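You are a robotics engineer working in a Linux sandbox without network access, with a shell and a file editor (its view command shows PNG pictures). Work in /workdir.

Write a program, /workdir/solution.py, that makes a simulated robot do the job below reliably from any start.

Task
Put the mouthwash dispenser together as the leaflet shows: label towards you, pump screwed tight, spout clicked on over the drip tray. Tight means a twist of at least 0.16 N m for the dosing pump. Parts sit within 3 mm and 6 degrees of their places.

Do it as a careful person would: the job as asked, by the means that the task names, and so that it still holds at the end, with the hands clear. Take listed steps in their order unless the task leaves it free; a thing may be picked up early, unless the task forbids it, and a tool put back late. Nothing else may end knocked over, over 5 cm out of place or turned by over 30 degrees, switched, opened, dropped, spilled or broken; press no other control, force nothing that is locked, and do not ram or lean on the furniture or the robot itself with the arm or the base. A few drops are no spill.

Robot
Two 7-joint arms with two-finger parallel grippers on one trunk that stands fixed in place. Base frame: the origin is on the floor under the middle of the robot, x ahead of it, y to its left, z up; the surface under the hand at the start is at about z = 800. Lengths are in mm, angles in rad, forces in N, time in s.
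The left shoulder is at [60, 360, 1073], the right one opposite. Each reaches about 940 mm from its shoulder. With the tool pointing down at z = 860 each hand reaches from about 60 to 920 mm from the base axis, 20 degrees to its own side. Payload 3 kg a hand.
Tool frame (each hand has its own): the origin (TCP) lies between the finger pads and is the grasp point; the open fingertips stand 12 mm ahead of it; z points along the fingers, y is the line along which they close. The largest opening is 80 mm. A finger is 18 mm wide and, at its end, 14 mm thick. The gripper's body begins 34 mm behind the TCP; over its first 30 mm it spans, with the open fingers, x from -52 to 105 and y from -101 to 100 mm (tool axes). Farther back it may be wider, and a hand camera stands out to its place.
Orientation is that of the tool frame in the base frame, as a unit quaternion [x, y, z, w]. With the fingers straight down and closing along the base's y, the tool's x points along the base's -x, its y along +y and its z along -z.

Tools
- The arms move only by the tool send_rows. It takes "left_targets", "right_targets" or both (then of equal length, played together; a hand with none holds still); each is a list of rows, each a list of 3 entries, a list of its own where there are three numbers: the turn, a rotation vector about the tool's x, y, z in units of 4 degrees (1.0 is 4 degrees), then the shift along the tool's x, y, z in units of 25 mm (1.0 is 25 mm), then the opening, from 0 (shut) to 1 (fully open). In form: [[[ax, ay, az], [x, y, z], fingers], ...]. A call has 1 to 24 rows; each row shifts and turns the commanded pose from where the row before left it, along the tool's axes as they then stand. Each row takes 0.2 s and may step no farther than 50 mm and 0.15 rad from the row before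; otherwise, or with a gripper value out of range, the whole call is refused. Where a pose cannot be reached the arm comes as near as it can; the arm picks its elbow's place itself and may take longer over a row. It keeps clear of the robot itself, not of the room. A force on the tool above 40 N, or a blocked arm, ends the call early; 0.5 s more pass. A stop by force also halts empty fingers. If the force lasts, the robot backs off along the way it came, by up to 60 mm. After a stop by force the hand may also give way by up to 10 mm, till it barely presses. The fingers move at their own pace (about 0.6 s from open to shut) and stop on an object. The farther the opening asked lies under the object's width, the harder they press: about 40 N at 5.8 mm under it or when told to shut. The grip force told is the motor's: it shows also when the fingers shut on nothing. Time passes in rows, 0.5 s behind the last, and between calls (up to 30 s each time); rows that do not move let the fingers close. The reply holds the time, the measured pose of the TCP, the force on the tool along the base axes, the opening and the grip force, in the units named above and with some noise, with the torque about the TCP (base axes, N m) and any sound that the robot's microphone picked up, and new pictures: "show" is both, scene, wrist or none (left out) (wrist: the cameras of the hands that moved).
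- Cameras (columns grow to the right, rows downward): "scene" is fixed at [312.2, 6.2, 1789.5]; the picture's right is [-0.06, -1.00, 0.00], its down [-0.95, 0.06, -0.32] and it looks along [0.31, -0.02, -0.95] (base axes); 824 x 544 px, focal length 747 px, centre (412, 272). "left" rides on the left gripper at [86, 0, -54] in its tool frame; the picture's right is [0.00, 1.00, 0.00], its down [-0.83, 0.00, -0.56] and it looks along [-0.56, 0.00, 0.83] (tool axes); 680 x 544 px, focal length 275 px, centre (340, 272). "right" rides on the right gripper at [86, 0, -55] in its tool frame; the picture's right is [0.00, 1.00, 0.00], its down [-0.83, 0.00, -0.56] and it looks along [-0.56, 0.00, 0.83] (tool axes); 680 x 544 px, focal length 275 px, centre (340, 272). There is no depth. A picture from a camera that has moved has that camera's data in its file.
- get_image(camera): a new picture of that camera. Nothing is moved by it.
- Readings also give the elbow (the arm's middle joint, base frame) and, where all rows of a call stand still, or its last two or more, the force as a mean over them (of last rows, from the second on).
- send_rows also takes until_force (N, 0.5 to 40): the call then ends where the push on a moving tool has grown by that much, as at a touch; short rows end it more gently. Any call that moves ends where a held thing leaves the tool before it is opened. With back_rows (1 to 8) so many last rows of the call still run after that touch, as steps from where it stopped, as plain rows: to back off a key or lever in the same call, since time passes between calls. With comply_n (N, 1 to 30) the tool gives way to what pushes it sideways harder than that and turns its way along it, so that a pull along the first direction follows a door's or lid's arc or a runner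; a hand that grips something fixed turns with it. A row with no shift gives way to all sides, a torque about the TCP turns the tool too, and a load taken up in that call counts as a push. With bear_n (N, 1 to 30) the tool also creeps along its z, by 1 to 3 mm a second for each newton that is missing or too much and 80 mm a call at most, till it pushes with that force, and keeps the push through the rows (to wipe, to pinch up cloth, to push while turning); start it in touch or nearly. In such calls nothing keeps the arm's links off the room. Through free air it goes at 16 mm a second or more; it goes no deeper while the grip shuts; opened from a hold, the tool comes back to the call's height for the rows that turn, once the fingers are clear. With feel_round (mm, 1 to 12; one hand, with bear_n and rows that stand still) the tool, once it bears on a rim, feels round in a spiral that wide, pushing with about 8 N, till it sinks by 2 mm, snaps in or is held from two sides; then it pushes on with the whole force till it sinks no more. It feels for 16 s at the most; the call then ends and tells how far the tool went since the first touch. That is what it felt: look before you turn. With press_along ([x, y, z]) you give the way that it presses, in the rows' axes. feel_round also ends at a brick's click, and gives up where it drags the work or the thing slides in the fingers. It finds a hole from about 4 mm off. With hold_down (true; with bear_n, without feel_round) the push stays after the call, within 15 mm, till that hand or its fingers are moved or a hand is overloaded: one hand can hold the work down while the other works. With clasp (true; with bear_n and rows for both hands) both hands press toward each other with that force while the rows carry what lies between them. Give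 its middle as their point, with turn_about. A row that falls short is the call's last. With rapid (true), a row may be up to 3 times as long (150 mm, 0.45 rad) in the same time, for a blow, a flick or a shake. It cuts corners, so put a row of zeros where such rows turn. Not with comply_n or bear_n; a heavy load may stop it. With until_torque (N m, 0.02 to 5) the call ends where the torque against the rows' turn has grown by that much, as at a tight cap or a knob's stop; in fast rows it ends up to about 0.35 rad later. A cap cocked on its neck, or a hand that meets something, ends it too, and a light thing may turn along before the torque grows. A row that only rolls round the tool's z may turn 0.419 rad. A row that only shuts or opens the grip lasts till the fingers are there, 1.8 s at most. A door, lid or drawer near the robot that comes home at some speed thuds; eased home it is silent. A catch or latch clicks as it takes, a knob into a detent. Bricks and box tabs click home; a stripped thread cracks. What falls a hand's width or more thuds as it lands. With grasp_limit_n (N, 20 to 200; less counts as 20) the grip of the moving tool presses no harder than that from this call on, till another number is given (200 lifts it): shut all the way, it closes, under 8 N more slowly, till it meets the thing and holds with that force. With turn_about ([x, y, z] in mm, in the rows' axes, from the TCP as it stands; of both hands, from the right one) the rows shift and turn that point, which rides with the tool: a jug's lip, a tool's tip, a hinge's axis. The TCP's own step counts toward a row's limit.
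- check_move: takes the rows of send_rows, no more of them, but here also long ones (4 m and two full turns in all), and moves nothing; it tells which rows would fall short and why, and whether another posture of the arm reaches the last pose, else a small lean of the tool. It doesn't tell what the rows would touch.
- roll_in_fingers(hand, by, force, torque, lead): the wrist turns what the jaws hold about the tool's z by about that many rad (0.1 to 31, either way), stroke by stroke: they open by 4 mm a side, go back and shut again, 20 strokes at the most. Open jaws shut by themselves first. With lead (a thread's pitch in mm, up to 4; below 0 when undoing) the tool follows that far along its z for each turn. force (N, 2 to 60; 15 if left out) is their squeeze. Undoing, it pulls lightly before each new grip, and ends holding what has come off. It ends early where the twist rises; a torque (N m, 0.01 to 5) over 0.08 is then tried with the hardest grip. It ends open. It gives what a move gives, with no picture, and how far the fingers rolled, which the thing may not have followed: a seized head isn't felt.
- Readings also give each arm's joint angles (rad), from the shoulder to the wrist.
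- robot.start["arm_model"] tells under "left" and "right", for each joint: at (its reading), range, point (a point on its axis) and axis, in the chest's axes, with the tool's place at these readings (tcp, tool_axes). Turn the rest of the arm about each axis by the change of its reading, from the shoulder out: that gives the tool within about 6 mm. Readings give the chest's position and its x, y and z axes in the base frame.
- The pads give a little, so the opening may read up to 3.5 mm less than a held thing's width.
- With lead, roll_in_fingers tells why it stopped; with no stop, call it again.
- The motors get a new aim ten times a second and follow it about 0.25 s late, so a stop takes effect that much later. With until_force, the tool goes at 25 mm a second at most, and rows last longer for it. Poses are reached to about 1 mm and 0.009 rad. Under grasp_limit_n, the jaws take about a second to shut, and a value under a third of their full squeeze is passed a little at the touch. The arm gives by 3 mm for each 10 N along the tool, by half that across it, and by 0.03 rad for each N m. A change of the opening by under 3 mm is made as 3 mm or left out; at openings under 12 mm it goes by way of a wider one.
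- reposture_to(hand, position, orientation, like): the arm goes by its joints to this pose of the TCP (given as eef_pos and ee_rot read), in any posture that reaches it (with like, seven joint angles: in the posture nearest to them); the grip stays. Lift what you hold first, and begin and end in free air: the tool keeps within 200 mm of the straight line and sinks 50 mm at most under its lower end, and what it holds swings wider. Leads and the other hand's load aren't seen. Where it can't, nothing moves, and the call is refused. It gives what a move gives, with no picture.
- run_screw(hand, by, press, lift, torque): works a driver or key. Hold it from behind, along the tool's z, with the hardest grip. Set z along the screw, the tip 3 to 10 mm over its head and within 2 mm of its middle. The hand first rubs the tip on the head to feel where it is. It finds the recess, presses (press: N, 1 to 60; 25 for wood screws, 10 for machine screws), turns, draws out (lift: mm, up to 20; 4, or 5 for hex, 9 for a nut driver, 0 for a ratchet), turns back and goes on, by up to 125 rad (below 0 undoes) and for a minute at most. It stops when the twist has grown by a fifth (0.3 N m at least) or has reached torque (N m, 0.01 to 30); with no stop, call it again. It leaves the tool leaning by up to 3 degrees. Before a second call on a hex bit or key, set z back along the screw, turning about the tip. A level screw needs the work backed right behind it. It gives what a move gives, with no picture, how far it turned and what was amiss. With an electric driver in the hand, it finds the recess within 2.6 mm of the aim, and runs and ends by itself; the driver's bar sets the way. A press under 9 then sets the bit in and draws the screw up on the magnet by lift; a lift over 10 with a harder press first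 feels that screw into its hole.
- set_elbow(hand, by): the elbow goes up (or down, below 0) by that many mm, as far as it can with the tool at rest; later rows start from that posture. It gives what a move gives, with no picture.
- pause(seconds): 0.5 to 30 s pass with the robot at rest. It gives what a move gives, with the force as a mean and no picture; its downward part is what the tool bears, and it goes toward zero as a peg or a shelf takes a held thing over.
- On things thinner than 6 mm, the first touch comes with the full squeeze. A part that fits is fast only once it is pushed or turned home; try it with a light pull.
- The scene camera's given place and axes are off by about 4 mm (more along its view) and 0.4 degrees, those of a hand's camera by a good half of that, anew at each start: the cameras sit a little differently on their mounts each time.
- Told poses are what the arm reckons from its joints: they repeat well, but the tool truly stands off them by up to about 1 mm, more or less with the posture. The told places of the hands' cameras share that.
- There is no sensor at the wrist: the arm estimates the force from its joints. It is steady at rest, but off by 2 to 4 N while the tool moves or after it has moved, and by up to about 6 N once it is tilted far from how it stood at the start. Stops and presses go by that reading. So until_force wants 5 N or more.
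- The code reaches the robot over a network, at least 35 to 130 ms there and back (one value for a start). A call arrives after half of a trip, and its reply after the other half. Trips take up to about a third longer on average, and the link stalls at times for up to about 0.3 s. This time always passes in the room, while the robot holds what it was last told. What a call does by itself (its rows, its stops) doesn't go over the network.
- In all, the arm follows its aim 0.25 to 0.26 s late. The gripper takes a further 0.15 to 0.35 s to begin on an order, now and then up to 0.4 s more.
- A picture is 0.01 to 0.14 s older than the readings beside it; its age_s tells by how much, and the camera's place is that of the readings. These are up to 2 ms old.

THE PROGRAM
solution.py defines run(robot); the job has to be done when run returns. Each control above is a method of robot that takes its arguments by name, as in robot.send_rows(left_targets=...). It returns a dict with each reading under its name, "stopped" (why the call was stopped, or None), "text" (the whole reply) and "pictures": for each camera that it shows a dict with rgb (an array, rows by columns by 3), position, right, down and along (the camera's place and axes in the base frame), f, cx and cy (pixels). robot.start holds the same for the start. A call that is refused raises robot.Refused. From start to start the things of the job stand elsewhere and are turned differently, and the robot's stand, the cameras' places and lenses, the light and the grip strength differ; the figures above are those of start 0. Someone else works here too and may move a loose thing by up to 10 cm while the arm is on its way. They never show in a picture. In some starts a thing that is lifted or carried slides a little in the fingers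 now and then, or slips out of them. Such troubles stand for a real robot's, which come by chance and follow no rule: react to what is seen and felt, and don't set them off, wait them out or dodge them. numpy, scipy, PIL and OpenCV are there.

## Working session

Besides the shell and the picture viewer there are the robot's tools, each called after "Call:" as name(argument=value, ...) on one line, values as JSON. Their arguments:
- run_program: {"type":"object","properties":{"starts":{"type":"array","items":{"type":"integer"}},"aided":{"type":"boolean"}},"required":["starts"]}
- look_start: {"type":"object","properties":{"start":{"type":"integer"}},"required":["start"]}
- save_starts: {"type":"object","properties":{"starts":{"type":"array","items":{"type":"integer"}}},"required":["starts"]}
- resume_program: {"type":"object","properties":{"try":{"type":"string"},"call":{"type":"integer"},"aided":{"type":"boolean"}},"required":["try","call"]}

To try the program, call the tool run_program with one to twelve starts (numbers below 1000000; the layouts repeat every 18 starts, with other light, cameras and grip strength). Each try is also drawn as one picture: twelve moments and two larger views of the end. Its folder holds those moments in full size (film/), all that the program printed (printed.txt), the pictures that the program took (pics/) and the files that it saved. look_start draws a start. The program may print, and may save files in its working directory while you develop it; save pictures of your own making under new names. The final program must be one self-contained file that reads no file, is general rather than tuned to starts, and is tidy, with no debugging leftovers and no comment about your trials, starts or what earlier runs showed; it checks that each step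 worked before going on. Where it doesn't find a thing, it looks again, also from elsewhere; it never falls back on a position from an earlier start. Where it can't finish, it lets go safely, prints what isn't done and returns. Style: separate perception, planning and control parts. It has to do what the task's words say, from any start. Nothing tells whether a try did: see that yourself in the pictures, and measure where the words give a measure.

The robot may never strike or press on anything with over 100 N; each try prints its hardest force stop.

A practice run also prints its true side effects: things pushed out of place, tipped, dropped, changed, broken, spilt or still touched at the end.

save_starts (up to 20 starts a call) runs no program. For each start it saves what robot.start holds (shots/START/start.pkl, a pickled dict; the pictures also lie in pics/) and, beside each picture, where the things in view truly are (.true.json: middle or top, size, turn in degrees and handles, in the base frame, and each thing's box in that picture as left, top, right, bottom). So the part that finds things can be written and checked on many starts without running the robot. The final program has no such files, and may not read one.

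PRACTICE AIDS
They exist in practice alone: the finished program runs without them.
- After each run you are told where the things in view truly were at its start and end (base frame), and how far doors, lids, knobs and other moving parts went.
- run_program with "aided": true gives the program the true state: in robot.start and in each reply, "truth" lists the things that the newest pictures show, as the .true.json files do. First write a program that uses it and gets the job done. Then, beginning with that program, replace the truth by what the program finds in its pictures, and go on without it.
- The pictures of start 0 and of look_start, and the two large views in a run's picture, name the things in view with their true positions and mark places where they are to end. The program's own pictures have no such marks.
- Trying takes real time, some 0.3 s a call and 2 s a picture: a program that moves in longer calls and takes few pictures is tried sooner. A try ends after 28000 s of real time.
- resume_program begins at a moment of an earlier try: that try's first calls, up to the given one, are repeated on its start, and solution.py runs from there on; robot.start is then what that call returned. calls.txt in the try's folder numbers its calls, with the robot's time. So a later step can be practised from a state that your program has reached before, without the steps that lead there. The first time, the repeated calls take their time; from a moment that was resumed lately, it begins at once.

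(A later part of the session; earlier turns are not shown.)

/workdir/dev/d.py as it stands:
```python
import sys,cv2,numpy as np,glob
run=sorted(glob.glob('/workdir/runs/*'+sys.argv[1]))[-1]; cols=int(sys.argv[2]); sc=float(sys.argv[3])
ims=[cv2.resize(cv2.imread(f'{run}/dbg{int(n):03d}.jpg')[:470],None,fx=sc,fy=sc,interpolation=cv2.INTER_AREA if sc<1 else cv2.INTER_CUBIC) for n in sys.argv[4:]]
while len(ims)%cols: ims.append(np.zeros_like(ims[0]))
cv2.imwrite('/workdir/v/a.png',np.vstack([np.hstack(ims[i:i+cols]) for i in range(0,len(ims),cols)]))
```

Call:
run_program(starts=[84,85,86,87,88,89,90,91,92,93,94,95], aided=true)

```text
start 84: the program ran to its end; ended at 423 s after 208 calls; force stops 0; side effects: none; picture: runs/023_start84/film.png
truly, at the start (base frame, mm): drip tray middle [670.0, 53.0, 820.0], turned -71.0 degrees; drip grate middle [683.0, -408.0, 818.0], turned -79.0 degrees; square mouthwash bottle middle [673.0, -44.0, 865.0], turned 10.0 degrees; dosing pump middle [513.0, -315.0, 824.0], turned 75.0 degrees; pump spout middle [572.0, 101.0, 818.0], turned -166.0 degrees; sponge middle [620.0, 620.0, 816.0]; mug middle [650.0, 420.0, 847.0], turned 0.0 degrees; bathroom cleaner spray trigger middle [773.0, 485.0, 1025.0], turned to -0.0 degrees (shut 0.0, open 20.0); dispenser stand middle [550.0, -110.0, 830.0], turned -90.0 degrees; grey work board middle [590.0, -110.0, 857.0], turned -90.0 degrees; cleaning check card middle [580.0, -590.0, 800.0], turned -88.0 degrees; check stamp middle [750.0, -510.0, 834.0], turned -90.0 degrees; bathroom cleaner spray middle [810.0, 485.0, 935.0], turned 0.0 degrees
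truly, at the end (base frame, mm): drip tray middle [550.0, -146.0, 834.0], turned -90.0 degrees; drip grate middle [550.0, -146.0, 849.0], turned -89.0 degrees; square mouthwash bottle middle [550.0, -73.0, 879.0], turned -90.0 degrees; dosing pump middle [550.0, -73.0, 896.0], turned -134.0 degrees; pump spout middle [550.0, -101.0, 959.0], turned -90.0 degrees; mug middle [650.0, 420.0, 847.0], turned 0.0 degrees; cleaning check card middle [580.0, -590.0, 800.0], turned -88.0 degrees; sponge middle [620.0, 620.0, 816.0]; glass cleaner spray trigger middle [813.0, 365.0, 1025.0], turned to -0.0 degrees (shut 0.0, open 20.0); dispenser stand middle [550.0, -110.0, 830.0], turned -90.0 degrees
truly, parts that move: bathroom cleaner spray trigger turns from 0 (shut) to 20 (open) degrees: -0 at the start, -0 to -0 on the way, -0 at the end; glass cleaner spray trigger turns from 0 (shut) to 20 (open) degrees: -0 at the start, -0 to -0 on the way, -0 at the end; ink pad lid turns from 0 (shut) to 180 (open) degrees: 180 at the start, 180 to 180 on the way, 180 at the end
423 The dispenser is put together.
423 real 1152 s

start 85: the program ran to its end; ended at 493 s after 247 calls; force stops 0; side effects: none; picture: runs/023_start85/film.png
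truly, at the start (base frame, mm): drip tray middle [551.0, 187.0, 819.0], turned -146.0 degrees; drip grate middle [641.0, -65.0, 820.0], turned -173.0 degrees; square mouthwash bottle middle [644.0, 115.0, 865.0], turned -119.0 degrees; dosing pump middle [454.0, -122.0, 819.0], turned 138.0 degrees; pump spout middle [694.0, -261.0, 818.0], turned -80.0 degrees; measuring jug middle [820.0, 220.0, 872.0], turned 140.0 degrees; dispenser stand middle [550.0, -110.0, 830.0], turned -90.0 degrees; grey work board middle [590.0, -110.0, 857.0], turned -90.0 degrees; mug middle [650.0, 420.0, 847.0], turned 0.0 degrees; glass cleaner spray middle [850.0, 365.0, 935.0], turned 0.0 degrees; dispenser leaflet middle [833.0, -110.0, 933.0], turned -90.0 degrees; bathroom cleaner spray middle [810.0, 485.0, 935.0], turned 0.0 degrees; check stamp middle [750.0, -510.0, 834.0], turned -90.0 degrees
truly, at the end (base frame, mm): drip tray middle [550.0, -146.0, 834.0], turned 180.0 degrees; drip grate middle [550.0, -146.0, 849.0], turned -90.0 degrees; square mouthwash bottle middle [550.0, -74.0, 879.0], turned -89.0 degrees; dosing pump middle [550.0, -74.0, 896.0], turned -73.0 degrees; pump spout middle [550.0, -101.0, 959.0], turned -90.0 degrees; mug middle [650.0, 420.0, 847.0], turned 0.0 degrees; bathroom cleaner spray trigger middle [773.0, 485.0, 1025.0], turned to -0.0 degrees (shut 0.0, open 20.0); cleaning check card middle [580.0, -590.0, 800.0], turned -88.0 degrees; sponge middle [620.0, 620.0, 816.0]; dispenser stand middle [550.0, -110.0, 830.0], turned -90.0 degrees
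truly, parts that move: bathroom cleaner spray trigger turns from 0 (shut) to 20 (open) degrees: -0 at the start, -0 to -0 on the way, -0 at the end
260 HAND OVER pump [473.   57.4 885.7] head -95 lean 38 [467.7   0.8 934.6] head 84 lean 16
442 Setback: the spout doesn't sit right.
493 The dispenser is put together.
493 real 1413 s

start 86: the program ran to its end; ended at 589 s after 274 calls; force stops 0; side effects: none; picture: runs/023_start86/film.png
truly, at the start (base frame, mm): drip tray middle [761.0, 176.0, 820.0], turned -123.0 degrees; drip grate middle [793.0, 16.0, 820.0], turned 175.0 degrees; square mouthwash bottle middle [662.0, 260.0, 865.0], turned 59.0 degrees; dosing pump middle [803.0, -306.0, 819.0], turned -136.0 degrees; pump spout middle [806.0, -57.0, 818.0], turned 14.0 degrees; dispenser stand middle [700.0, -10.0, 830.0], turned -90.0 degrees; grey work board middle [740.0, -10.0, 857.0], turned -90.0 degrees
truly, at the end (base frame, mm): drip tray middle [700.0, -46.0, 834.0], turned -1.0 degrees; drip grate middle [701.0, -46.0, 849.0], turned -90.0 degrees; square mouthwash bottle middle [700.0, 26.0, 879.0], turned -89.0 degrees; dosing pump middle [700.0, 26.0, 896.0], turned -178.0 degrees; pump spout middle [700.0, -1.0, 959.0], turned -91.0 degrees
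truly, parts that move: ink pad lid turns from 0 (shut) to 180 (open) degrees: 180 at the start, 180 to 180 on the way, 180 at the end; bathroom cleaner spray trigger turns from 0 (shut) to 20 (open) degrees: -0 at the start, -0 to -0 on the way, -0 at the end; second drawer unit drawer slides from 0 (shut) to 535 (open) mm: 0 at the start, 0 to 0 on the way, 0 at the end
589 The dispenser is put together.
589 real 1476 s

start 87: the program ran to its end; ended at 479 s after 253 calls; force stops 0; side effects: none; picture: runs/023_start87/film.png
truly, at the start (base frame, mm): drip tray middle [782.0, 114.0, 820.0], turned 73.0 degrees; drip grate middle [578.0, -134.0, 820.0], turned -86.0 degrees; square mouthwash bottle middle [779.0, 4.0, 865.0], turned 128.0 degrees; dosing pump middle [810.0, -324.0, 813.0], turned -68.0 degrees; pump spout middle [677.0, -257.0, 818.0], turned -104.0 degrees; dispenser stand middle [650.0, -10.0, 830.0], turned -90.0 degrees; grey work board middle [690.0, -10.0, 857.0], turned -90.0 degrees; dispenser leaflet middle [933.0, -10.0, 933.0], turned -90.0 degrees; measuring jug middle [920.0, 320.0, 872.0], turned 140.0 degrees; cleaning check card middle [680.0, -490.0, 800.0], turned -88.0 degrees; check stamp middle [850.0, -410.0, 834.0], turned -90.0 degrees; glass cleaner spray trigger middle [913.0, 465.0, 1025.0], turned to -0.0 degrees (shut 0.0, open 20.0); mug middle [750.0, 520.0, 847.0], turned 0.0 degrees
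truly, at the end (base frame, mm): drip tray middle [650.0, -46.0, 834.0], turned 179.0 degrees; drip grate middle [651.0, -46.0, 849.0], turned -90.0 degrees; square mouthwash bottle middle [649.0, 27.0, 879.0], turned -90.0 degrees; dosing pump middle [649.0, 27.0, 896.0], turned -30.0 degrees; pump spout middle [650.0, -1.0, 959.0], turned -89.0 degrees; cleaning check card middle [680.0, -490.0, 800.0], turned -88.0 degrees
truly, parts that move: glass cleaner spray trigger turns from 0 (shut) to 20 (open) degrees: -0 at the start, -0 to -0 on the way, -0 at the end; ink pad lid turns from 0 (shut) to 180 (open) degrees: 180 at the start, 180 to 180 on the way, 180 at the end
479 The dispenser is put together.
479 real 1307 s

start 88: the program ran to its end; ended at 732 s after 344 calls; force stops 0; side effects: none; picture: runs/023_start88/film.png
truly, at the start (base frame, mm): drip tray middle [700.0, 170.0, 820.0], turned -93.0 degrees; drip grate middle [749.0, -248.0, 826.0], turned 50.0 degrees; square mouthwash bottle middle [789.0, 110.0, 865.0], turned 83.0 degrees; dosing pump middle [670.0, -315.0, 817.0], turned 7.0 degrees; pump spout middle [807.0, -372.0, 818.0], turned -44.0 degrees; dispenser stand middle [750.0, -110.0, 830.0], turned -90.0 degrees; mug middle [850.0, 420.0, 847.0], turned 0.0 degrees; grey work board middle [790.0, -110.0, 857.0], turned -90.0 degrees; glass cleaner spray trigger middle [1013.0, 365.0, 1025.0], turned to -0.0 degrees (shut 0.0, open 20.0); measuring jug middle [1020.0, 220.0, 872.0], turned 140.0 degrees
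truly, at the end (base frame, mm): drip tray middle [750.0, -146.0, 834.0], turned 0.0 degrees; drip grate middle [751.0, -146.0, 849.0], turned -90.0 degrees; square mouthwash bottle middle [750.0, -75.0, 879.0], turned -90.0 degrees; dosing pump middle [750.0, -75.0, 896.0], turned -171.0 degrees; pump spout middle [750.0, -102.0, 959.0], turned -90.0 degrees
truly, parts that move: glass cleaner spray trigger turns from 0 (shut) to 20 (open) degrees: -0 at the start, -0 to -0 on the way, -0 at the end; bathroom cleaner spray trigger turns from 0 (shut) to 20 (open) degrees: -0 at the start, -0 to -0 on the way, -0 at the end; ink pad lid turns from 0 (shut) to 180 (open) degrees: 180 at the start, 180 to 180 on the way, 180 at the end
214 Setback: the left hand was stopped: stopped in row 6 (left hand): the held thing left the tool; the commanded pose is now the measured one.
216 Setback: the bottle slid in the jaws.
283 Setback: the pump couldn't be brought to its seat with that grip.
511 Setback: the pump is not screwed down yet.
574 Setback: the spout couldn't be brought to its seat with that grip.
632 Setback: the spout couldn't be brought to its seat with that grip.
732 The dispenser is put together.
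732 real 1768 s

start 89: the program ran to its end; ended at 468 s after 246 calls; force stops 0; side effects: none; picture: runs/023_start89/film.png
truly, at the start (base frame, mm): drip tray middle [545.0, 142.0, 818.0], turned -33.0 degrees; drip grate middle [557.0, -35.0, 820.0], turned -104.0 degrees; square mouthwash bottle middle [673.0, 319.0, 865.0], turned 18.0 degrees; dosing pump middle [740.0, 198.0, 822.0], turned 156.0 degrees; pump spout middle [793.0, 6.0, 818.0], turned -105.0 degrees; mug middle [750.0, 620.0, 847.0], turned 0.0 degrees; dispenser stand middle [650.0, 90.0, 830.0], turned -90.0 degrees; glass cleaner spray trigger middle [913.0, 565.0, 1025.0], turned to -0.0 degrees (shut 0.0, open 20.0); measuring jug middle [920.0, 420.0, 872.0], turned 140.0 degrees; grey work board middle [690.0, 90.0, 857.0], turned -90.0 degrees; bathroom cleaner spray trigger middle [873.0, 685.0, 1025.0], turned to -0.0 degrees (shut 0.0, open 20.0); cleaning check card middle [680.0, -390.0, 800.0], turned -88.0 degrees
truly, at the end (base frame, mm): drip tray middle [650.0, 53.0, 834.0], turned 90.0 degrees; drip grate middle [649.0, 53.0, 849.0], turned -91.0 degrees; square mouthwash bottle middle [650.0, 126.0, 879.0], turned -89.0 degrees; dosing pump middle [650.0, 126.0, 896.0], turned 171.0 degrees; pump spout middle [649.0, 99.0, 959.0], turned -93.0 degrees; cleaning check card middle [680.0, -390.0, 800.0], turned -88.0 degrees
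truly, parts that move: glass cleaner spray trigger turns from 0 (shut) to 20 (open) degrees: -0 at the start, -0 to -0 on the way, -0 at the end; bathroom cleaner spray trigger turns from 0 (shut) to 20 (open) degrees: -0 at the start, -0 to -0 on the way, -0 at the end
274 Setback: the pump is no longer lined up.
468 The dispenser is put together.
468 real 1315 s

start 90: the program ran to its end; ended at 682 s after 334 calls; force stops 0; side effects: none; picture: runs/023_start90/film.png
truly, at the start (base frame, mm): drip tray middle [736.0, 72.0, 820.0], turned 88.0 degrees; drip grate middle [592.0, -91.0, 825.0], turned 58.0 degrees; square mouthwash bottle middle [633.0, 174.0, 865.0], turned -119.0 degrees; dosing pump middle [752.0, -249.0, 819.0], turned -96.0 degrees; pump spout middle [726.0, 211.0, 818.0], turned 50.0 degrees; check stamp middle [800.0, -360.0, 834.0], turned -90.0 degrees; dispenser stand middle [600.0, 40.0, 830.0], turned -90.0 degrees; new toilet roll middle [910.0, -270.0, 857.0], turned 0.0 degrees; grey work board middle [640.0, 40.0, 857.0], turned -90.0 degrees; dispenser leaflet middle [883.0, 40.0, 933.0], turned -90.0 degrees; cleaning check card middle [630.0, -440.0, 800.0], turned -88.0 degrees; night light middle [975.0, -460.0, 963.0], turned -90.0 degrees
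truly, at the end (base frame, mm): drip tray middle [600.0, 4.0, 834.0], turned 1.0 degrees; drip grate middle [600.0, 4.0, 849.0], turned -90.0 degrees; square mouthwash bottle middle [600.0, 76.0, 879.0], turned -89.0 degrees; dosing pump middle [600.0, 76.0, 896.0], turned -100.0 degrees; pump spout middle [600.0, 49.0, 959.0], turned -91.0 degrees; cleaning check card middle [630.0, -440.0, 800.0], turned -88.0 degrees; mug middle [700.0, 570.0, 847.0], turned 0.0 degrees
truly, parts that move: glass cleaner spray trigger turns from 0 (shut) to 20 (open) degrees: -0 at the start, -0 to -0 on the way, -0 at the end; ink pad lid turns from 0 (shut) to 180 (open) degrees: 180 at the start, 180 to 180 on the way, 180 at the end
171 Setback: the grate is not where it was.
270 Setback: the left hand was stopped: stopped in row 6 (left hand): the held thing left the tool; the commanded pose is now the measured one.
273 Setback: the bottle slipped out of the jaws.
346 Setback: the left hand fell short by 9 mm.
390 Setback: the right hand was stopped: stopped in row 15 (right hand): the held thing left the tool; the commanded pose is now the measured one.
394 Setback: the pump slipped out of the jaws.
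442 Setback: the left hand was stopped: stopped in row 22 (left hand): the held thing left the tool; the commanded pose is now the measured one.
446 Setback: the pump slipped out of the jaws.
682 The dispenser is put together.
682 real 1711 s

start 91: the program ran to its end; ended at 407 s after 203 calls; force stops 0; side effects: none; picture: runs/023_start91/film.png
truly, at the start (base frame, mm): drip tray middle [667.0, 124.0, 820.0], turned -80.0 degrees; drip grate middle [740.0, -255.0, 820.0], turned 80.0 degrees; square mouthwash bottle middle [557.0, 12.0, 865.0], turned 168.0 degrees; dosing pump middle [523.0, -307.0, 817.0], turned -110.0 degrees; pump spout middle [710.0, -44.0, 818.0], turned -157.0 degrees; glass cleaner spray trigger middle [863.0, 365.0, 1025.0], turned to -0.0 degrees (shut 0.0, open 20.0); dispenser stand middle [600.0, -110.0, 830.0], turned -90.0 degrees; measuring jug middle [870.0, 220.0, 872.0], turned 140.0 degrees; mug middle [700.0, 420.0, 847.0], turned 0.0 degrees; bathroom cleaner spray trigger middle [823.0, 485.0, 1025.0], turned to -0.0 degrees (shut 0.0, open 20.0); grey work board middle [640.0, -110.0, 857.0], turned -90.0 degrees; glass cleaner spray middle [900.0, 365.0, 935.0], turned 0.0 degrees; bathroom cleaner spray middle [860.0, 485.0, 935.0], turned 0.0 degrees; dispenser leaflet middle [883.0, -110.0, 933.0], turned -90.0 degrees; cleaning check card middle [630.0, -590.0, 800.0], turned -88.0 degrees; check stamp middle [800.0, -510.0, 834.0], turned -90.0 degrees
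truly, at the end (base frame, mm): drip tray middle [600.0, -146.0, 834.0], turned 180.0 degrees; drip grate middle [600.0, -146.0, 849.0], turned -90.0 degrees; square mouthwash bottle middle [600.0, -74.0, 879.0], turned -89.0 degrees; dosing pump middle [600.0, -74.0, 896.0], turned -14.0 degrees; pump spout middle [600.0, -101.0, 959.0], turned -90.0 degrees; mug middle [700.0, 420.0, 847.0], turned 0.0 degrees; cleaning check card middle [630.0, -590.0, 800.0], turned -88.0 degrees
truly, parts that move: glass cleaner spray trigger turns from 0 (shut) to 20 (open) degrees: -0 at the start, -0 to -0 on the way, -0 at the end; bathroom cleaner spray trigger turns from 0 (shut) to 20 (open) degrees: -0 at the start, -0 to -0 on the way, -0 at the end; second drawer unit drawer slides from 0 (shut) to 535 (open) mm: 0 at the start, 0 to 0 on the way, 0 at the end; left cupboard door turns from 0 (shut) to 108 (open) degrees: 0 at the start, 0 to 0 on the way, 0 at the end
407 The dispenser is put together.
407 real 1100 s

start 92: the program ran to its end; ended at 1192 s after 534 calls; force stops 0; side effects: none; picture: runs/023_start92/film.png
truly, at the start (base frame, mm): drip tray middle [779.0, 208.0, 820.0], turned -75.0 degrees; drip grate middle [755.0, 112.0, 820.0], turned 91.0 degrees; square mouthwash bottle middle [744.0, -152.0, 865.0], turned -91.0 degrees; dosing pump middle [787.0, -268.0, 822.0], turned -22.0 degrees; pump spout middle [841.0, -236.0, 818.0], turned -90.0 degrees; dispenser stand middle [700.0, -10.0, 830.0], turned -90.0 degrees; cleaning check card middle [730.0, -490.0, 800.0], turned -88.0 degrees; grey work board middle [740.0, -10.0, 857.0], turned -90.0 degrees; check stamp middle [900.0, -410.0, 834.0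], turned -90.0 degrees
truly, at the end (base frame, mm): drip tray middle [701.0, -47.0, 834.0], turned -180.0 degrees; drip grate middle [525.0, -121.0, 811.0], turned -90.0 degrees; square mouthwash bottle middle [744.0, -152.0, 865.0], turned -91.0 degrees; dosing pump middle [787.0, -268.0, 822.0], turned -22.0 degrees; pump spout middle [841.0, -236.0, 818.0], turned -90.0 degrees
truly, parts that move: glass cleaner spray trigger turns from 0 (shut) to 20 (open) degrees: -0 at the start, -0 to -0 on the way, -0 at the end; ink pad lid turns from 0 (shut) to 180 (open) degrees: 180 at the start, 180 to 180 on the way, 180 at the end
166 Setback: the left hand was stopped: stopped in row 11 (left hand): the held thing left the tool; the commanded pose is now the measured one.
170 Setback: the tray slipped out of the jaws.
467 Setback: the grate is not in sight.
625 HAND OVER tray [624.4  -2.2 906.6] head 52 lean 79 [616.6 -16.4 910.2] head -8 lean 70
662 Setback: the tray couldn't be brought to its seat with that grip.
729 Setback: the tray is no longer lined up.
737 Setback: the left hand was stopped: stopped in row 17 (left hand): the held thing left the tool; the commanded pose is now the measured one.
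741 Setback: the tray slipped out of the jaws.
802 Setback: the tray is no longer lined up.
950 Setback: the grate didn't go in.
981 Setback: the grate didn't go in.
1066 Setback: the grate didn't go in.
1096 Setback: the grate didn't go in.
1100 Setback: the left hand was stopped: stopped in row 8 (left hand): the held thing left the tool; the commanded pose is now the measured one.
1103 Setback: the grate slipped out of the jaws.
1175 Setback: the grate didn't go in.
1192 Not done: the grate is not in its place; the bottle is not in its place; the pump is not in its place; the spout is not in its place; the pump is not tight; the spout is not clicked on.
1192 real 3234 s

start 93: the program ran to its end; ended at 520 s after 256 calls; force stops 0; side effects: none; picture: runs/023_start93/film.png
truly, at the start (base frame, mm): drip tray middle [594.0, 336.0, 818.0], turned -140.0 degrees; drip grate middle [618.0, 137.0, 820.0], turned 178.0 degrees; square mouthwash bottle middle [795.0, 184.0, 865.0], turned 49.0 degrees; dosing pump middle [620.0, -6.0, 822.0], turned -96.0 degrees; pump spout middle [797.0, 311.0, 818.0], turned 41.0 degrees; dispenser stand middle [700.0, 90.0, 830.0], turned -90.0 degrees; mug middle [800.0, 620.0, 847.0], turned 0.0 degrees; glass cleaner spray trigger middle [963.0, 565.0, 1025.0], turned to -0.0 degrees (shut 0.0, open 20.0); grey work board middle [740.0, 90.0, 857.0], turned -90.0 degrees
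truly, at the end (base frame, mm): drip tray middle [700.0, 54.0, 834.0], turned 90.0 degrees; drip grate middle [701.0, 53.0, 849.0], turned -90.0 degrees; square mouthwash bottle middle [700.0, 126.0, 879.0], turned -89.0 degrees; dosing pump middle [700.0, 126.0, 896.0], turned 116.0 degrees; pump spout middle [699.0, 99.0, 959.0], turned -91.0 degrees
truly, parts that move: glass cleaner spray trigger turns from 0 (shut) to 20 (open) degrees: -0 at the start, -0 to -0 on the way, -0 at the end; bathroom cleaner spray trigger turns from 0 (shut) to 20 (open) degrees: -0 at the start, -0 to -0 on the way, -0 at the end
377 Setback: the left hand was stopped: stopped in row 9 (left hand): the held thing left the tool; the commanded pose is now the measured one.
380 Setback: the spout slipped out of the jaws.
449 HAND OVER spout [618.9  94.6 907.3] head 19 lean 53 [622.5  83.4 909.5] head 75 lean 59
520 The dispenser is put together.
520 real 1459 s

start 94: the program ran to its end; ended at 474 s after 225 calls; force stops 0; side effects: none; picture: runs/023_start94/film.png
truly, at the start (base frame, mm): drip tray middle [693.0, 236.0, 819.0], turned 146.0 degrees; drip grate middle [673.0, -267.0, 825.0], turned 27.0 degrees; square mouthwash bottle middle [783.0, 47.0, 865.0], turned -95.0 degrees; dosing pump middle [620.0, -176.0, 822.0], turned -97.0 degrees; pump spout middle [666.0, 92.0, 818.0], turned 173.0 degrees; dispenser stand middle [700.0, -60.0, 830.0], turned -90.0 degrees
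truly, at the end (base frame, mm): drip tray middle [701.0, -96.0, 834.0], turned 0.0 degrees; drip grate middle [701.0, -96.0, 849.0], turned -90.0 degrees; square mouthwash bottle middle [700.0, -24.0, 879.0], turned -90.0 degrees; dosing pump middle [700.0, -24.0, 896.0], turned -76.0 degrees; pump spout middle [699.0, -52.0, 959.0], turned -90.0 degrees
truly, parts that move: glass cleaner spray trigger turns from 0 (shut) to 20 (open) degrees: -0 at the start, -0 to -0 on the way, -0 at the end; second drawer unit drawer slides from 0 (shut) to 535 (open) mm: 0 at the start, 0 to 0 on the way, 0 at the end; bathroom cleaner spray trigger turns from 0 (shut) to 20 (open) degrees: -0 at the start, -0 to -0 on the way, -0 at the end
313 Setback: the right hand fell short by 8 mm.
474 The dispenser is put together.
474 real 1263 s

start 95: the program ran to its end; ended at 1709 s after 741 calls; force stops 0; side effects: none; picture: runs/023_start95/film.png
truly, at the start (base frame, mm): drip tray middle [571.0, 136.0, 820.0], turned 108.0 degrees; drip grate middle [681.0, 79.0, 820.0], turned 65.0 degrees; square mouthwash bottle middle [739.0, 165.0, 865.0], turned 75.0 degrees; dosing pump middle [671.0, -174.0, 822.0], turned 177.0 degrees; pump spout middle [561.0, -151.0, 812.0], turned -60.0 degrees; dispenser stand middle [650.0, -60.0, 830.0], turned -90.0 degrees; grey work board middle [690.0, -60.0, 857.0], turned -90.0 degrees; glass cleaner spray trigger middle [913.0, 415.0, 1025.0], turned to -0.0 degrees (shut 0.0, open 20.0); mug middle [750.0, 470.0, 847.0], turned 0.0 degrees; bathroom cleaner spray trigger middle [873.0, 535.0, 1025.0], turned to -0.0 degrees (shut 0.0, open 20.0); dispenser leaflet middle [933.0, -60.0, 933.0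], turned -90.0 degrees; measuring jug middle [920.0, 270.0, 872.0], turned 140.0 degrees
truly, at the end (base frame, mm): drip tray middle [650.0, -96.0, 834.0], turned 0.0 degrees; drip grate middle [650.0, -97.0, 849.0], turned -90.0 degrees; square mouthwash bottle middle [475.0, -170.0, 856.0], turned -90.0 degrees; dosing pump middle [475.0, -170.0, 879.0], turned 178.0 degrees; pump spout middle [561.0, -151.0, 812.0], turned -60.0 degrees; cleaning check card middle [680.0, -540.0, 800.0], turned -88.0 degrees; mug middle [750.0, 470.0, 847.0], turned 0.0 degrees
truly, parts that move: glass cleaner spray trigger turns from 0 (shut) to 20 (open) degrees: -0 at the start, -0 to -0 on the way, -0 at the end; bathroom cleaner spray trigger turns from 0 (shut) to 20 (open) degrees: -0 at the start, -0 to -0 on the way, -0 at the end; ink pad lid turns from 0 (shut) to 180 (open) degrees: 180 at the start, 180 to 180 on the way, 180 at the end
299 Setback: the pump didn't go in.
333 Setback: the pump didn't go in.
592 Setback: the pump is not in sight.
871 Setback: the pump is not in sight.
1149 Setback: the pump is not in sight.
1399 Setback: the pump is not in sight.
1676 Setback: the pump is not in sight.
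1709 Not done: the pump is not in its place; the spout is not in its place; the pump is not tight; the spout is not clicked on.
1709 real 4033 s
```

```bash
cd /workdir; t(){ awk -v a=$2 -v b=$3 '$1>=a && $1<=b' runs/023_start$1/trace.txt | cut -c1-200; }; t 95 225 470
```

```text
  238   look 29 r [ 732.2 -163.6  896.1] head 173 lean 24 | pump 0.64 [ 1.8 -0.3  1.8], tray 0.59, grate 0.49
  241   look 30 r [ 720.9 -169.9  862.2] head 173 lean 25 | stand 0.54 [-5.3  0.6 -0.9], pump 0.55 [ 1.8 -0.4  1.7], tray 0.56
  248    jaws 0 -> 34.6
  251   look 31 r [ 717.1 -171.7  853. ] head 172 lean 25 | stand 0.54 [-5.4  0.7 -0.7], tray 0.52, pump 0.54 [ 0.3 -0.1 -0.8]
  251    plan pump 1 holds; rS 3.1(0.0 w35), rS 3.1(0.0 w35), rS 3.1(0.0 w35)
  258 SEAT pump
  259   look 32 r [ 638.1  -21.6 1050.5] head 168 lean 56 | pump 0.66 [ 0.4 -0.9  1.1]
  266   look 33 r [637.4 -22.2 985.3] head 168 lean 57 | pump 0.56 [ 0.5 -1.3  2. ]
  275    stop: the force on the tool changed by as much as w  [639.1 -22.8 943. ] F [1.1 0.7 0.4] w 34.6
  276    stop: the force on the tool changed by as much as w  [638.6 -22.7 943. ] F [1.5 0.6 0.2] w 34.6
  276    off seat pump 0.6 3.5 0.4
  294    feel_round [640.5 -26.3 942.5]
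  294    off seat pump 4.8 3.1 1.0
  295    stop: the force on the tool changed by as much as w  [640.4 -25.9 942.6] F [ 2.7 -0.5  0.6] w 34.4
  296    stop: the force on the tool changed by as much as w  [640.5 -25.8 942.5] F [ 1.7 -1.2  0.2] w 34.4
  299 Setback: the pump didn't go in.
  300   look 34 r [ 640.1  -26.  1049. ] head 166 lean 58 | pump 0.62 [-0.1 -1.1  2. ]
  300    plan pump 1 holds; rS 3.2(0.0 w34), rS 3.2(0.0 w34), rS 3.2(0.0 w34)
  303 SEAT pump
  304   look 35 r [ 639.4  -22.1 1050. ] head 168 lean 58 | pump 0.65 [-0.4 -1.4  2. ]
  310   look 36 r [639.9 -22.2 985.5] head 168 lean 57 | bottle 0.34, pump 0.64 [ 0.1 -1.4  1.6]
  315   look 37 r [638.9 -21.8 985.4] head 168 lean 57 | bottle 0.24, pump 0.66 [-0.1 -1.3  1.6]
  321    stop: the force on the tool changed by as much as w  [639.2 -22.2 969.9] F [ 0.8 -1.4  0. ] w 34.4
  322    stop: the force on the tool changed by as much as w  [639.2 -22.1 969.9] F [ 0.7 -1.1  0.6] w 34.4
  322    off seat pump 0.5 30.8 0.1
  327    stop: it sank and bears again, or is held from two   [641.9 -23.  942.2] F [ 0.3 -1.4 -0.5] w 34.4
  327    feel_round [641.9 -23.  942.2]
  327    off seat pump 4.3 3.2 1.4
  328    stop: the force on the tool changed by as much as w  [642.1 -22.9 942.1] F [ 0.3 -1.9 -0.5] w 34.4
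  329    stop: the force on the tool changed by as much as w  [642.1 -22.9 942.1] F [ 0.  -1.5 -0.6] w 34.4
  329    off seat pump 4.4 3.1 1.3
  333 Setback: the pump didn't go in.
  333 PUT ASIDE
  340    stop: the force on the tool changed by as much as w  [ 468.4 -169.4  919.1] F [ 0.  -2.  -0.8] w 34.4
  341    stop: the force on the tool changed by as much as w  [ 468.  -169.6  919. ] F [ 1.2 -2.3 -1.2] w 34.4
  342    jaws 44 -> 44.5
  350   look 38 r [ 478.2 -156.3  946.1] head 80 lean 0 | pump? 0.21 [ -0.1  -1.3 -66.1]
  356   look 39 r [ 466.2 -172.5  947.3] head -0 lean 10 | pump? 0.24 [ -0.1  -1.3 -66.1]
  361   look 40 r [ 480.5 -208.7  941.7] head -80 lean 10 | spout? 0.61 [-0.2 -0.3 -1.3], pump? 0.12 [ -0.1  -1.3 -66.1]
  361   find pump False [ 474.9 -171.3  812.9] tilt 80 45s 0.00 0.15 0.30 0.15 0.16 0.22 0.32 0.13 0.28 0.23 0.19 0.17 -0.02 -0.00 0.09 0.31 0.25
  396   look 41 r [ 716.1 -231.1 1015.6] head 0 lean 10 | 
  401   look 42 r [ 701.  -229.5 1009.3] head -80 lean 20 | 
  407   look 43 r [602.  -98.7 971.7] head 20 lean 20 | spout? 0.62 [-0.2 -0.3 -1.3], tray 0.45, grate 0.76, bottle 0.03
  413   look 44 r [ 691.  -216.4 1008.1] head 85 lean 0 | 
  422   look 45 l [ 718.3  109.5 1012.9] head -0 lean 10 | 
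  427   look 46 l [ 700.6  109.9 1006.2] head 80 lean 20 | 
  433   look 47 l [605.7 -25.  971.4] head -20 lean 20 | bottle 0.03
  438   look 48 l [ 689.4   93.1 1006.7] head -85 lean 0 | 
  438    off seat pump 2.8 0.2 3.4
  438    off seat pump 5.7 42.4 88.9
  438   find pump False [ 474.9 -171.3  812.9] tilt 80 50s 0.17 0.03 0.22 0.15 0.24 0.00 0.18 0.19 0.16 0.23 0.18 0.22 0.10 0.19 0.18 0.16 0.23
```

```bash
cd /workdir; t(){ awk -v a=$2 -v b=$3 '$1>=a && $1<=b' runs/023_start$1/trace.txt | cut -c1-200; }; t 95 0 237; python dev/d.py 023_start95 3 0.75 29 32 33 36 38 39
```

```text
   46   find stand False [649.5 -59.7 830.4] tilt 0 13s 0.60 0.60 0.25 -0.21
   66   look 9 l [657.1 -44.4 962.1] head 65 lean 0 | stand? 0.56 [-0.5  0.3  0.4]
   70   look 10 l [643.8 -59.9 962.4] head 0 lean 10 | stand? 0.50 [-0.5  0.3  0.4]
   75   look 11 l [652.7 -77.  961.6] head -80 lean 0 | stand? 0.60 [-0.5  0.3  0.4]
   75   find stand True [649.3 -60.4 828.8] tilt 0 5s 0.72
   75    off seat bottle 0.2 -1.3 0.9
   75   find bottle True [738.3 164.9 863.6] tilt 0 4s 0.01 0.83 0.43
   75    off seat tray 0.9 0.2 3.0
   75   find tray True [570.9 135.9 819.7] tilt 2 5s 0.00 0.79 0.68
   75   find grate True [680.2  78.9 819.2] tilt 0 10s 0.87 0.46 0.61
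   75   find pump True [ 670.6 -173.5  820.8] tilt 81 8s 0.72 0.71
   75   find spout True [ 560.7 -151.3  810.7] tilt 1 10s 0.79 0.78
   75 TAKE tray
   75    plan tray 96 holds; lS 0.0(0.0 w56), lS 0.0(0.0 w56), rS 0.0(0.0 w56), rS 0.0(0.0 w56)
  110   look 12 l [573.3 133.8 901.3] head 18 lean 2 | tray 0.81 [-0.4 -0.1 -0.6]
  113   look 13 l [571.4 135.7 860.2] head 19 lean 2 | tray 0.80 [-0.2 -0.2 -1. ], grate 0.64 [-0.8 -0.1 -0.8]
  120    jaws 0 -> 55.3
  122   look 14 l [571.5 135.8 846.4] head 19 lean 2 | grate 0.67 [-0.8 -0.1 -0.8], tray 0.74 [ 0.6 -0.  -1.2]
  122    plan tray 1 holds; lS 0.0(0.0 w55)
  129 SEAT tray
  130   look 15 l [650.4 -95.7 861.6] head -90 lean 0 | stand 0.85 [-0.5  0.2 -1.2], pump 0.62 [-0.4  0.5 -1.2], spout 0.81 [-0.5 -0.3 -1.1], tray 0.76 [-0.6 -0.5 -1.9]
  134   look 16 l [649.2 -94.5 860.8] head -90 lean 1 | stand 0.87 [-0.3  0.4 -1. ], pump 0.63 [-0.4  0.5 -1.2], spout 0.82 [-0.6 -0.4 -1. ], tray 0.77 [ 0.2 -0.3 -1.8]
  140    off seat tray 0.7 -1.0 0.5
  141    jaws 65 -> 65.2
  144   look 17 l [649.4 -95.3 901.2] head -90 lean 1 | stand 0.81 [-0.5  0.1 -1.1], pump 0.73 [-0.4  0.6 -1.4], tray 0.84 [-0.1 -0.1 -2.2]
  144    off seat tray 0.4 -1.2 0.5
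  144 TAKE grate
  144    plan grate 11 holds; lS 0.9(0.0 w3), lS 2.8(1.0 w3), rS 4.1(0.0 w3), rS 9.8(8.3 w24)
  152   look 18 l [661.5  87.9 899.2] head 65 lean 0 | stand 0.76 [-0.2 -0.  -1. ], bottle 0.81 [-0.7 -0.1 -1.4], grate 0.92 [-0.6 -0.  -0.7]
  154   look 19 l [661.3  88.  858.6] head 65 lean 0 | stand 0.78 [ 0.3  0.1 -1.3], bottle 0.68 [-0.7 -0.1 -1.4], grate 0.89 [-0.3  0.1 -0.7]
  161    jaws 0 -> 2.0
  163   look 20 l [662.   87.5 847.6] head 65 lean 1 | stand 0.78 [ 0.2 -0.  -1.3], bottle 0.59 [-0.7 -0.1 -1.4], grate 0.88 [-0.3 -0.5 -0.4]
  163    plan grate 1 holds; lS 0.7(0.0 w2)
  171 SEAT grate
  172   look 21 l [671.4 -96.4 873.4] head -90 lean 0 | stand 0.84 [-0.3  0.3 -1.2], pump 0.60 [-0.4  0.6 -1.4], spout 0.83 [-0.7 -0.4 -1. ], tray 0.80, grate 0.89 [-0.3  0.5 -0.7]
  178    off seat grate 0.3 0.6 0.4
  179    jaws 12 -> 12.1
  182   look 22 l [671.2 -95.5 915.4] head -90 lean 1 | stand 0.82 [-0.5  0.1 -1.2], tray 0.64, grate 0.90 [-0.2  0.8 -0.4]
  182    off seat grate 0.2 0.9 0.2
  190   look 23 l [767.7 156.6 998.5] head 164 lean 10 | bottle 0.76 [-0.6 -0.2 -1.5]
  190 TAKE bottle
  190    plan bottle 47 holds; lS 0.0(0.0 w52), lS 0.0(0.0 w52), lS 0.1(0.1 w52), lS 0.4(0.2 w52)
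  192   look 24 l [739.5 165.1 961.1] head 164 lean 0 | bottle 0.80 [-0.6 -0.1 -1.6]
  194   look 25 l [738.9 164.3 920.7] head 164 lean 0 | bottle 0.79 [-0.5  0.1 -1.5]
  201    jaws 0 -> 51.1
  203   look 26 l [738.2 165.  908.7] head 165 lean 0 | bottle 0.77 [-0.8  0.  -1.6]
  203    plan bottle 1 holds; lS 0.0(0.0 w51)
  212 SEAT bottle
  213   look 27 l [649.4 -24.5 945.2] head 0 lean 0 | stand 0.69 [-0.2 -0.  -1.2], tray 0.61, grate 0.80, bottle 0.74 [ 0.2 -0.5 -2.1]
  221    stop: the force on the tool changed by as much as w  [650.  -23.6 905.1] F [ 0.   0.5 -0.4] w 50.9
  221    off seat bottle 0.3 -0.7 0.3
  222    jaws 61 -> 61.0
  224   look 28 l [649.8 -23.6 964.4] head 0 lean 0 | stand 0.70 [-0.1 -0.1 -1.2], tray 0.58, grate 0.83, bottle 0.73 [ 0.5 -0.  -1.5]
  224    off seat bottle 0.2 -1.0 0.3
  224 TAKE pump
  224    plan pump 34 holds; rS 11.1(7.6 w35), rS 11.1(7.6 w35), rS 11.1(7.6 w35), rp 15.5(3.3 w35)
```

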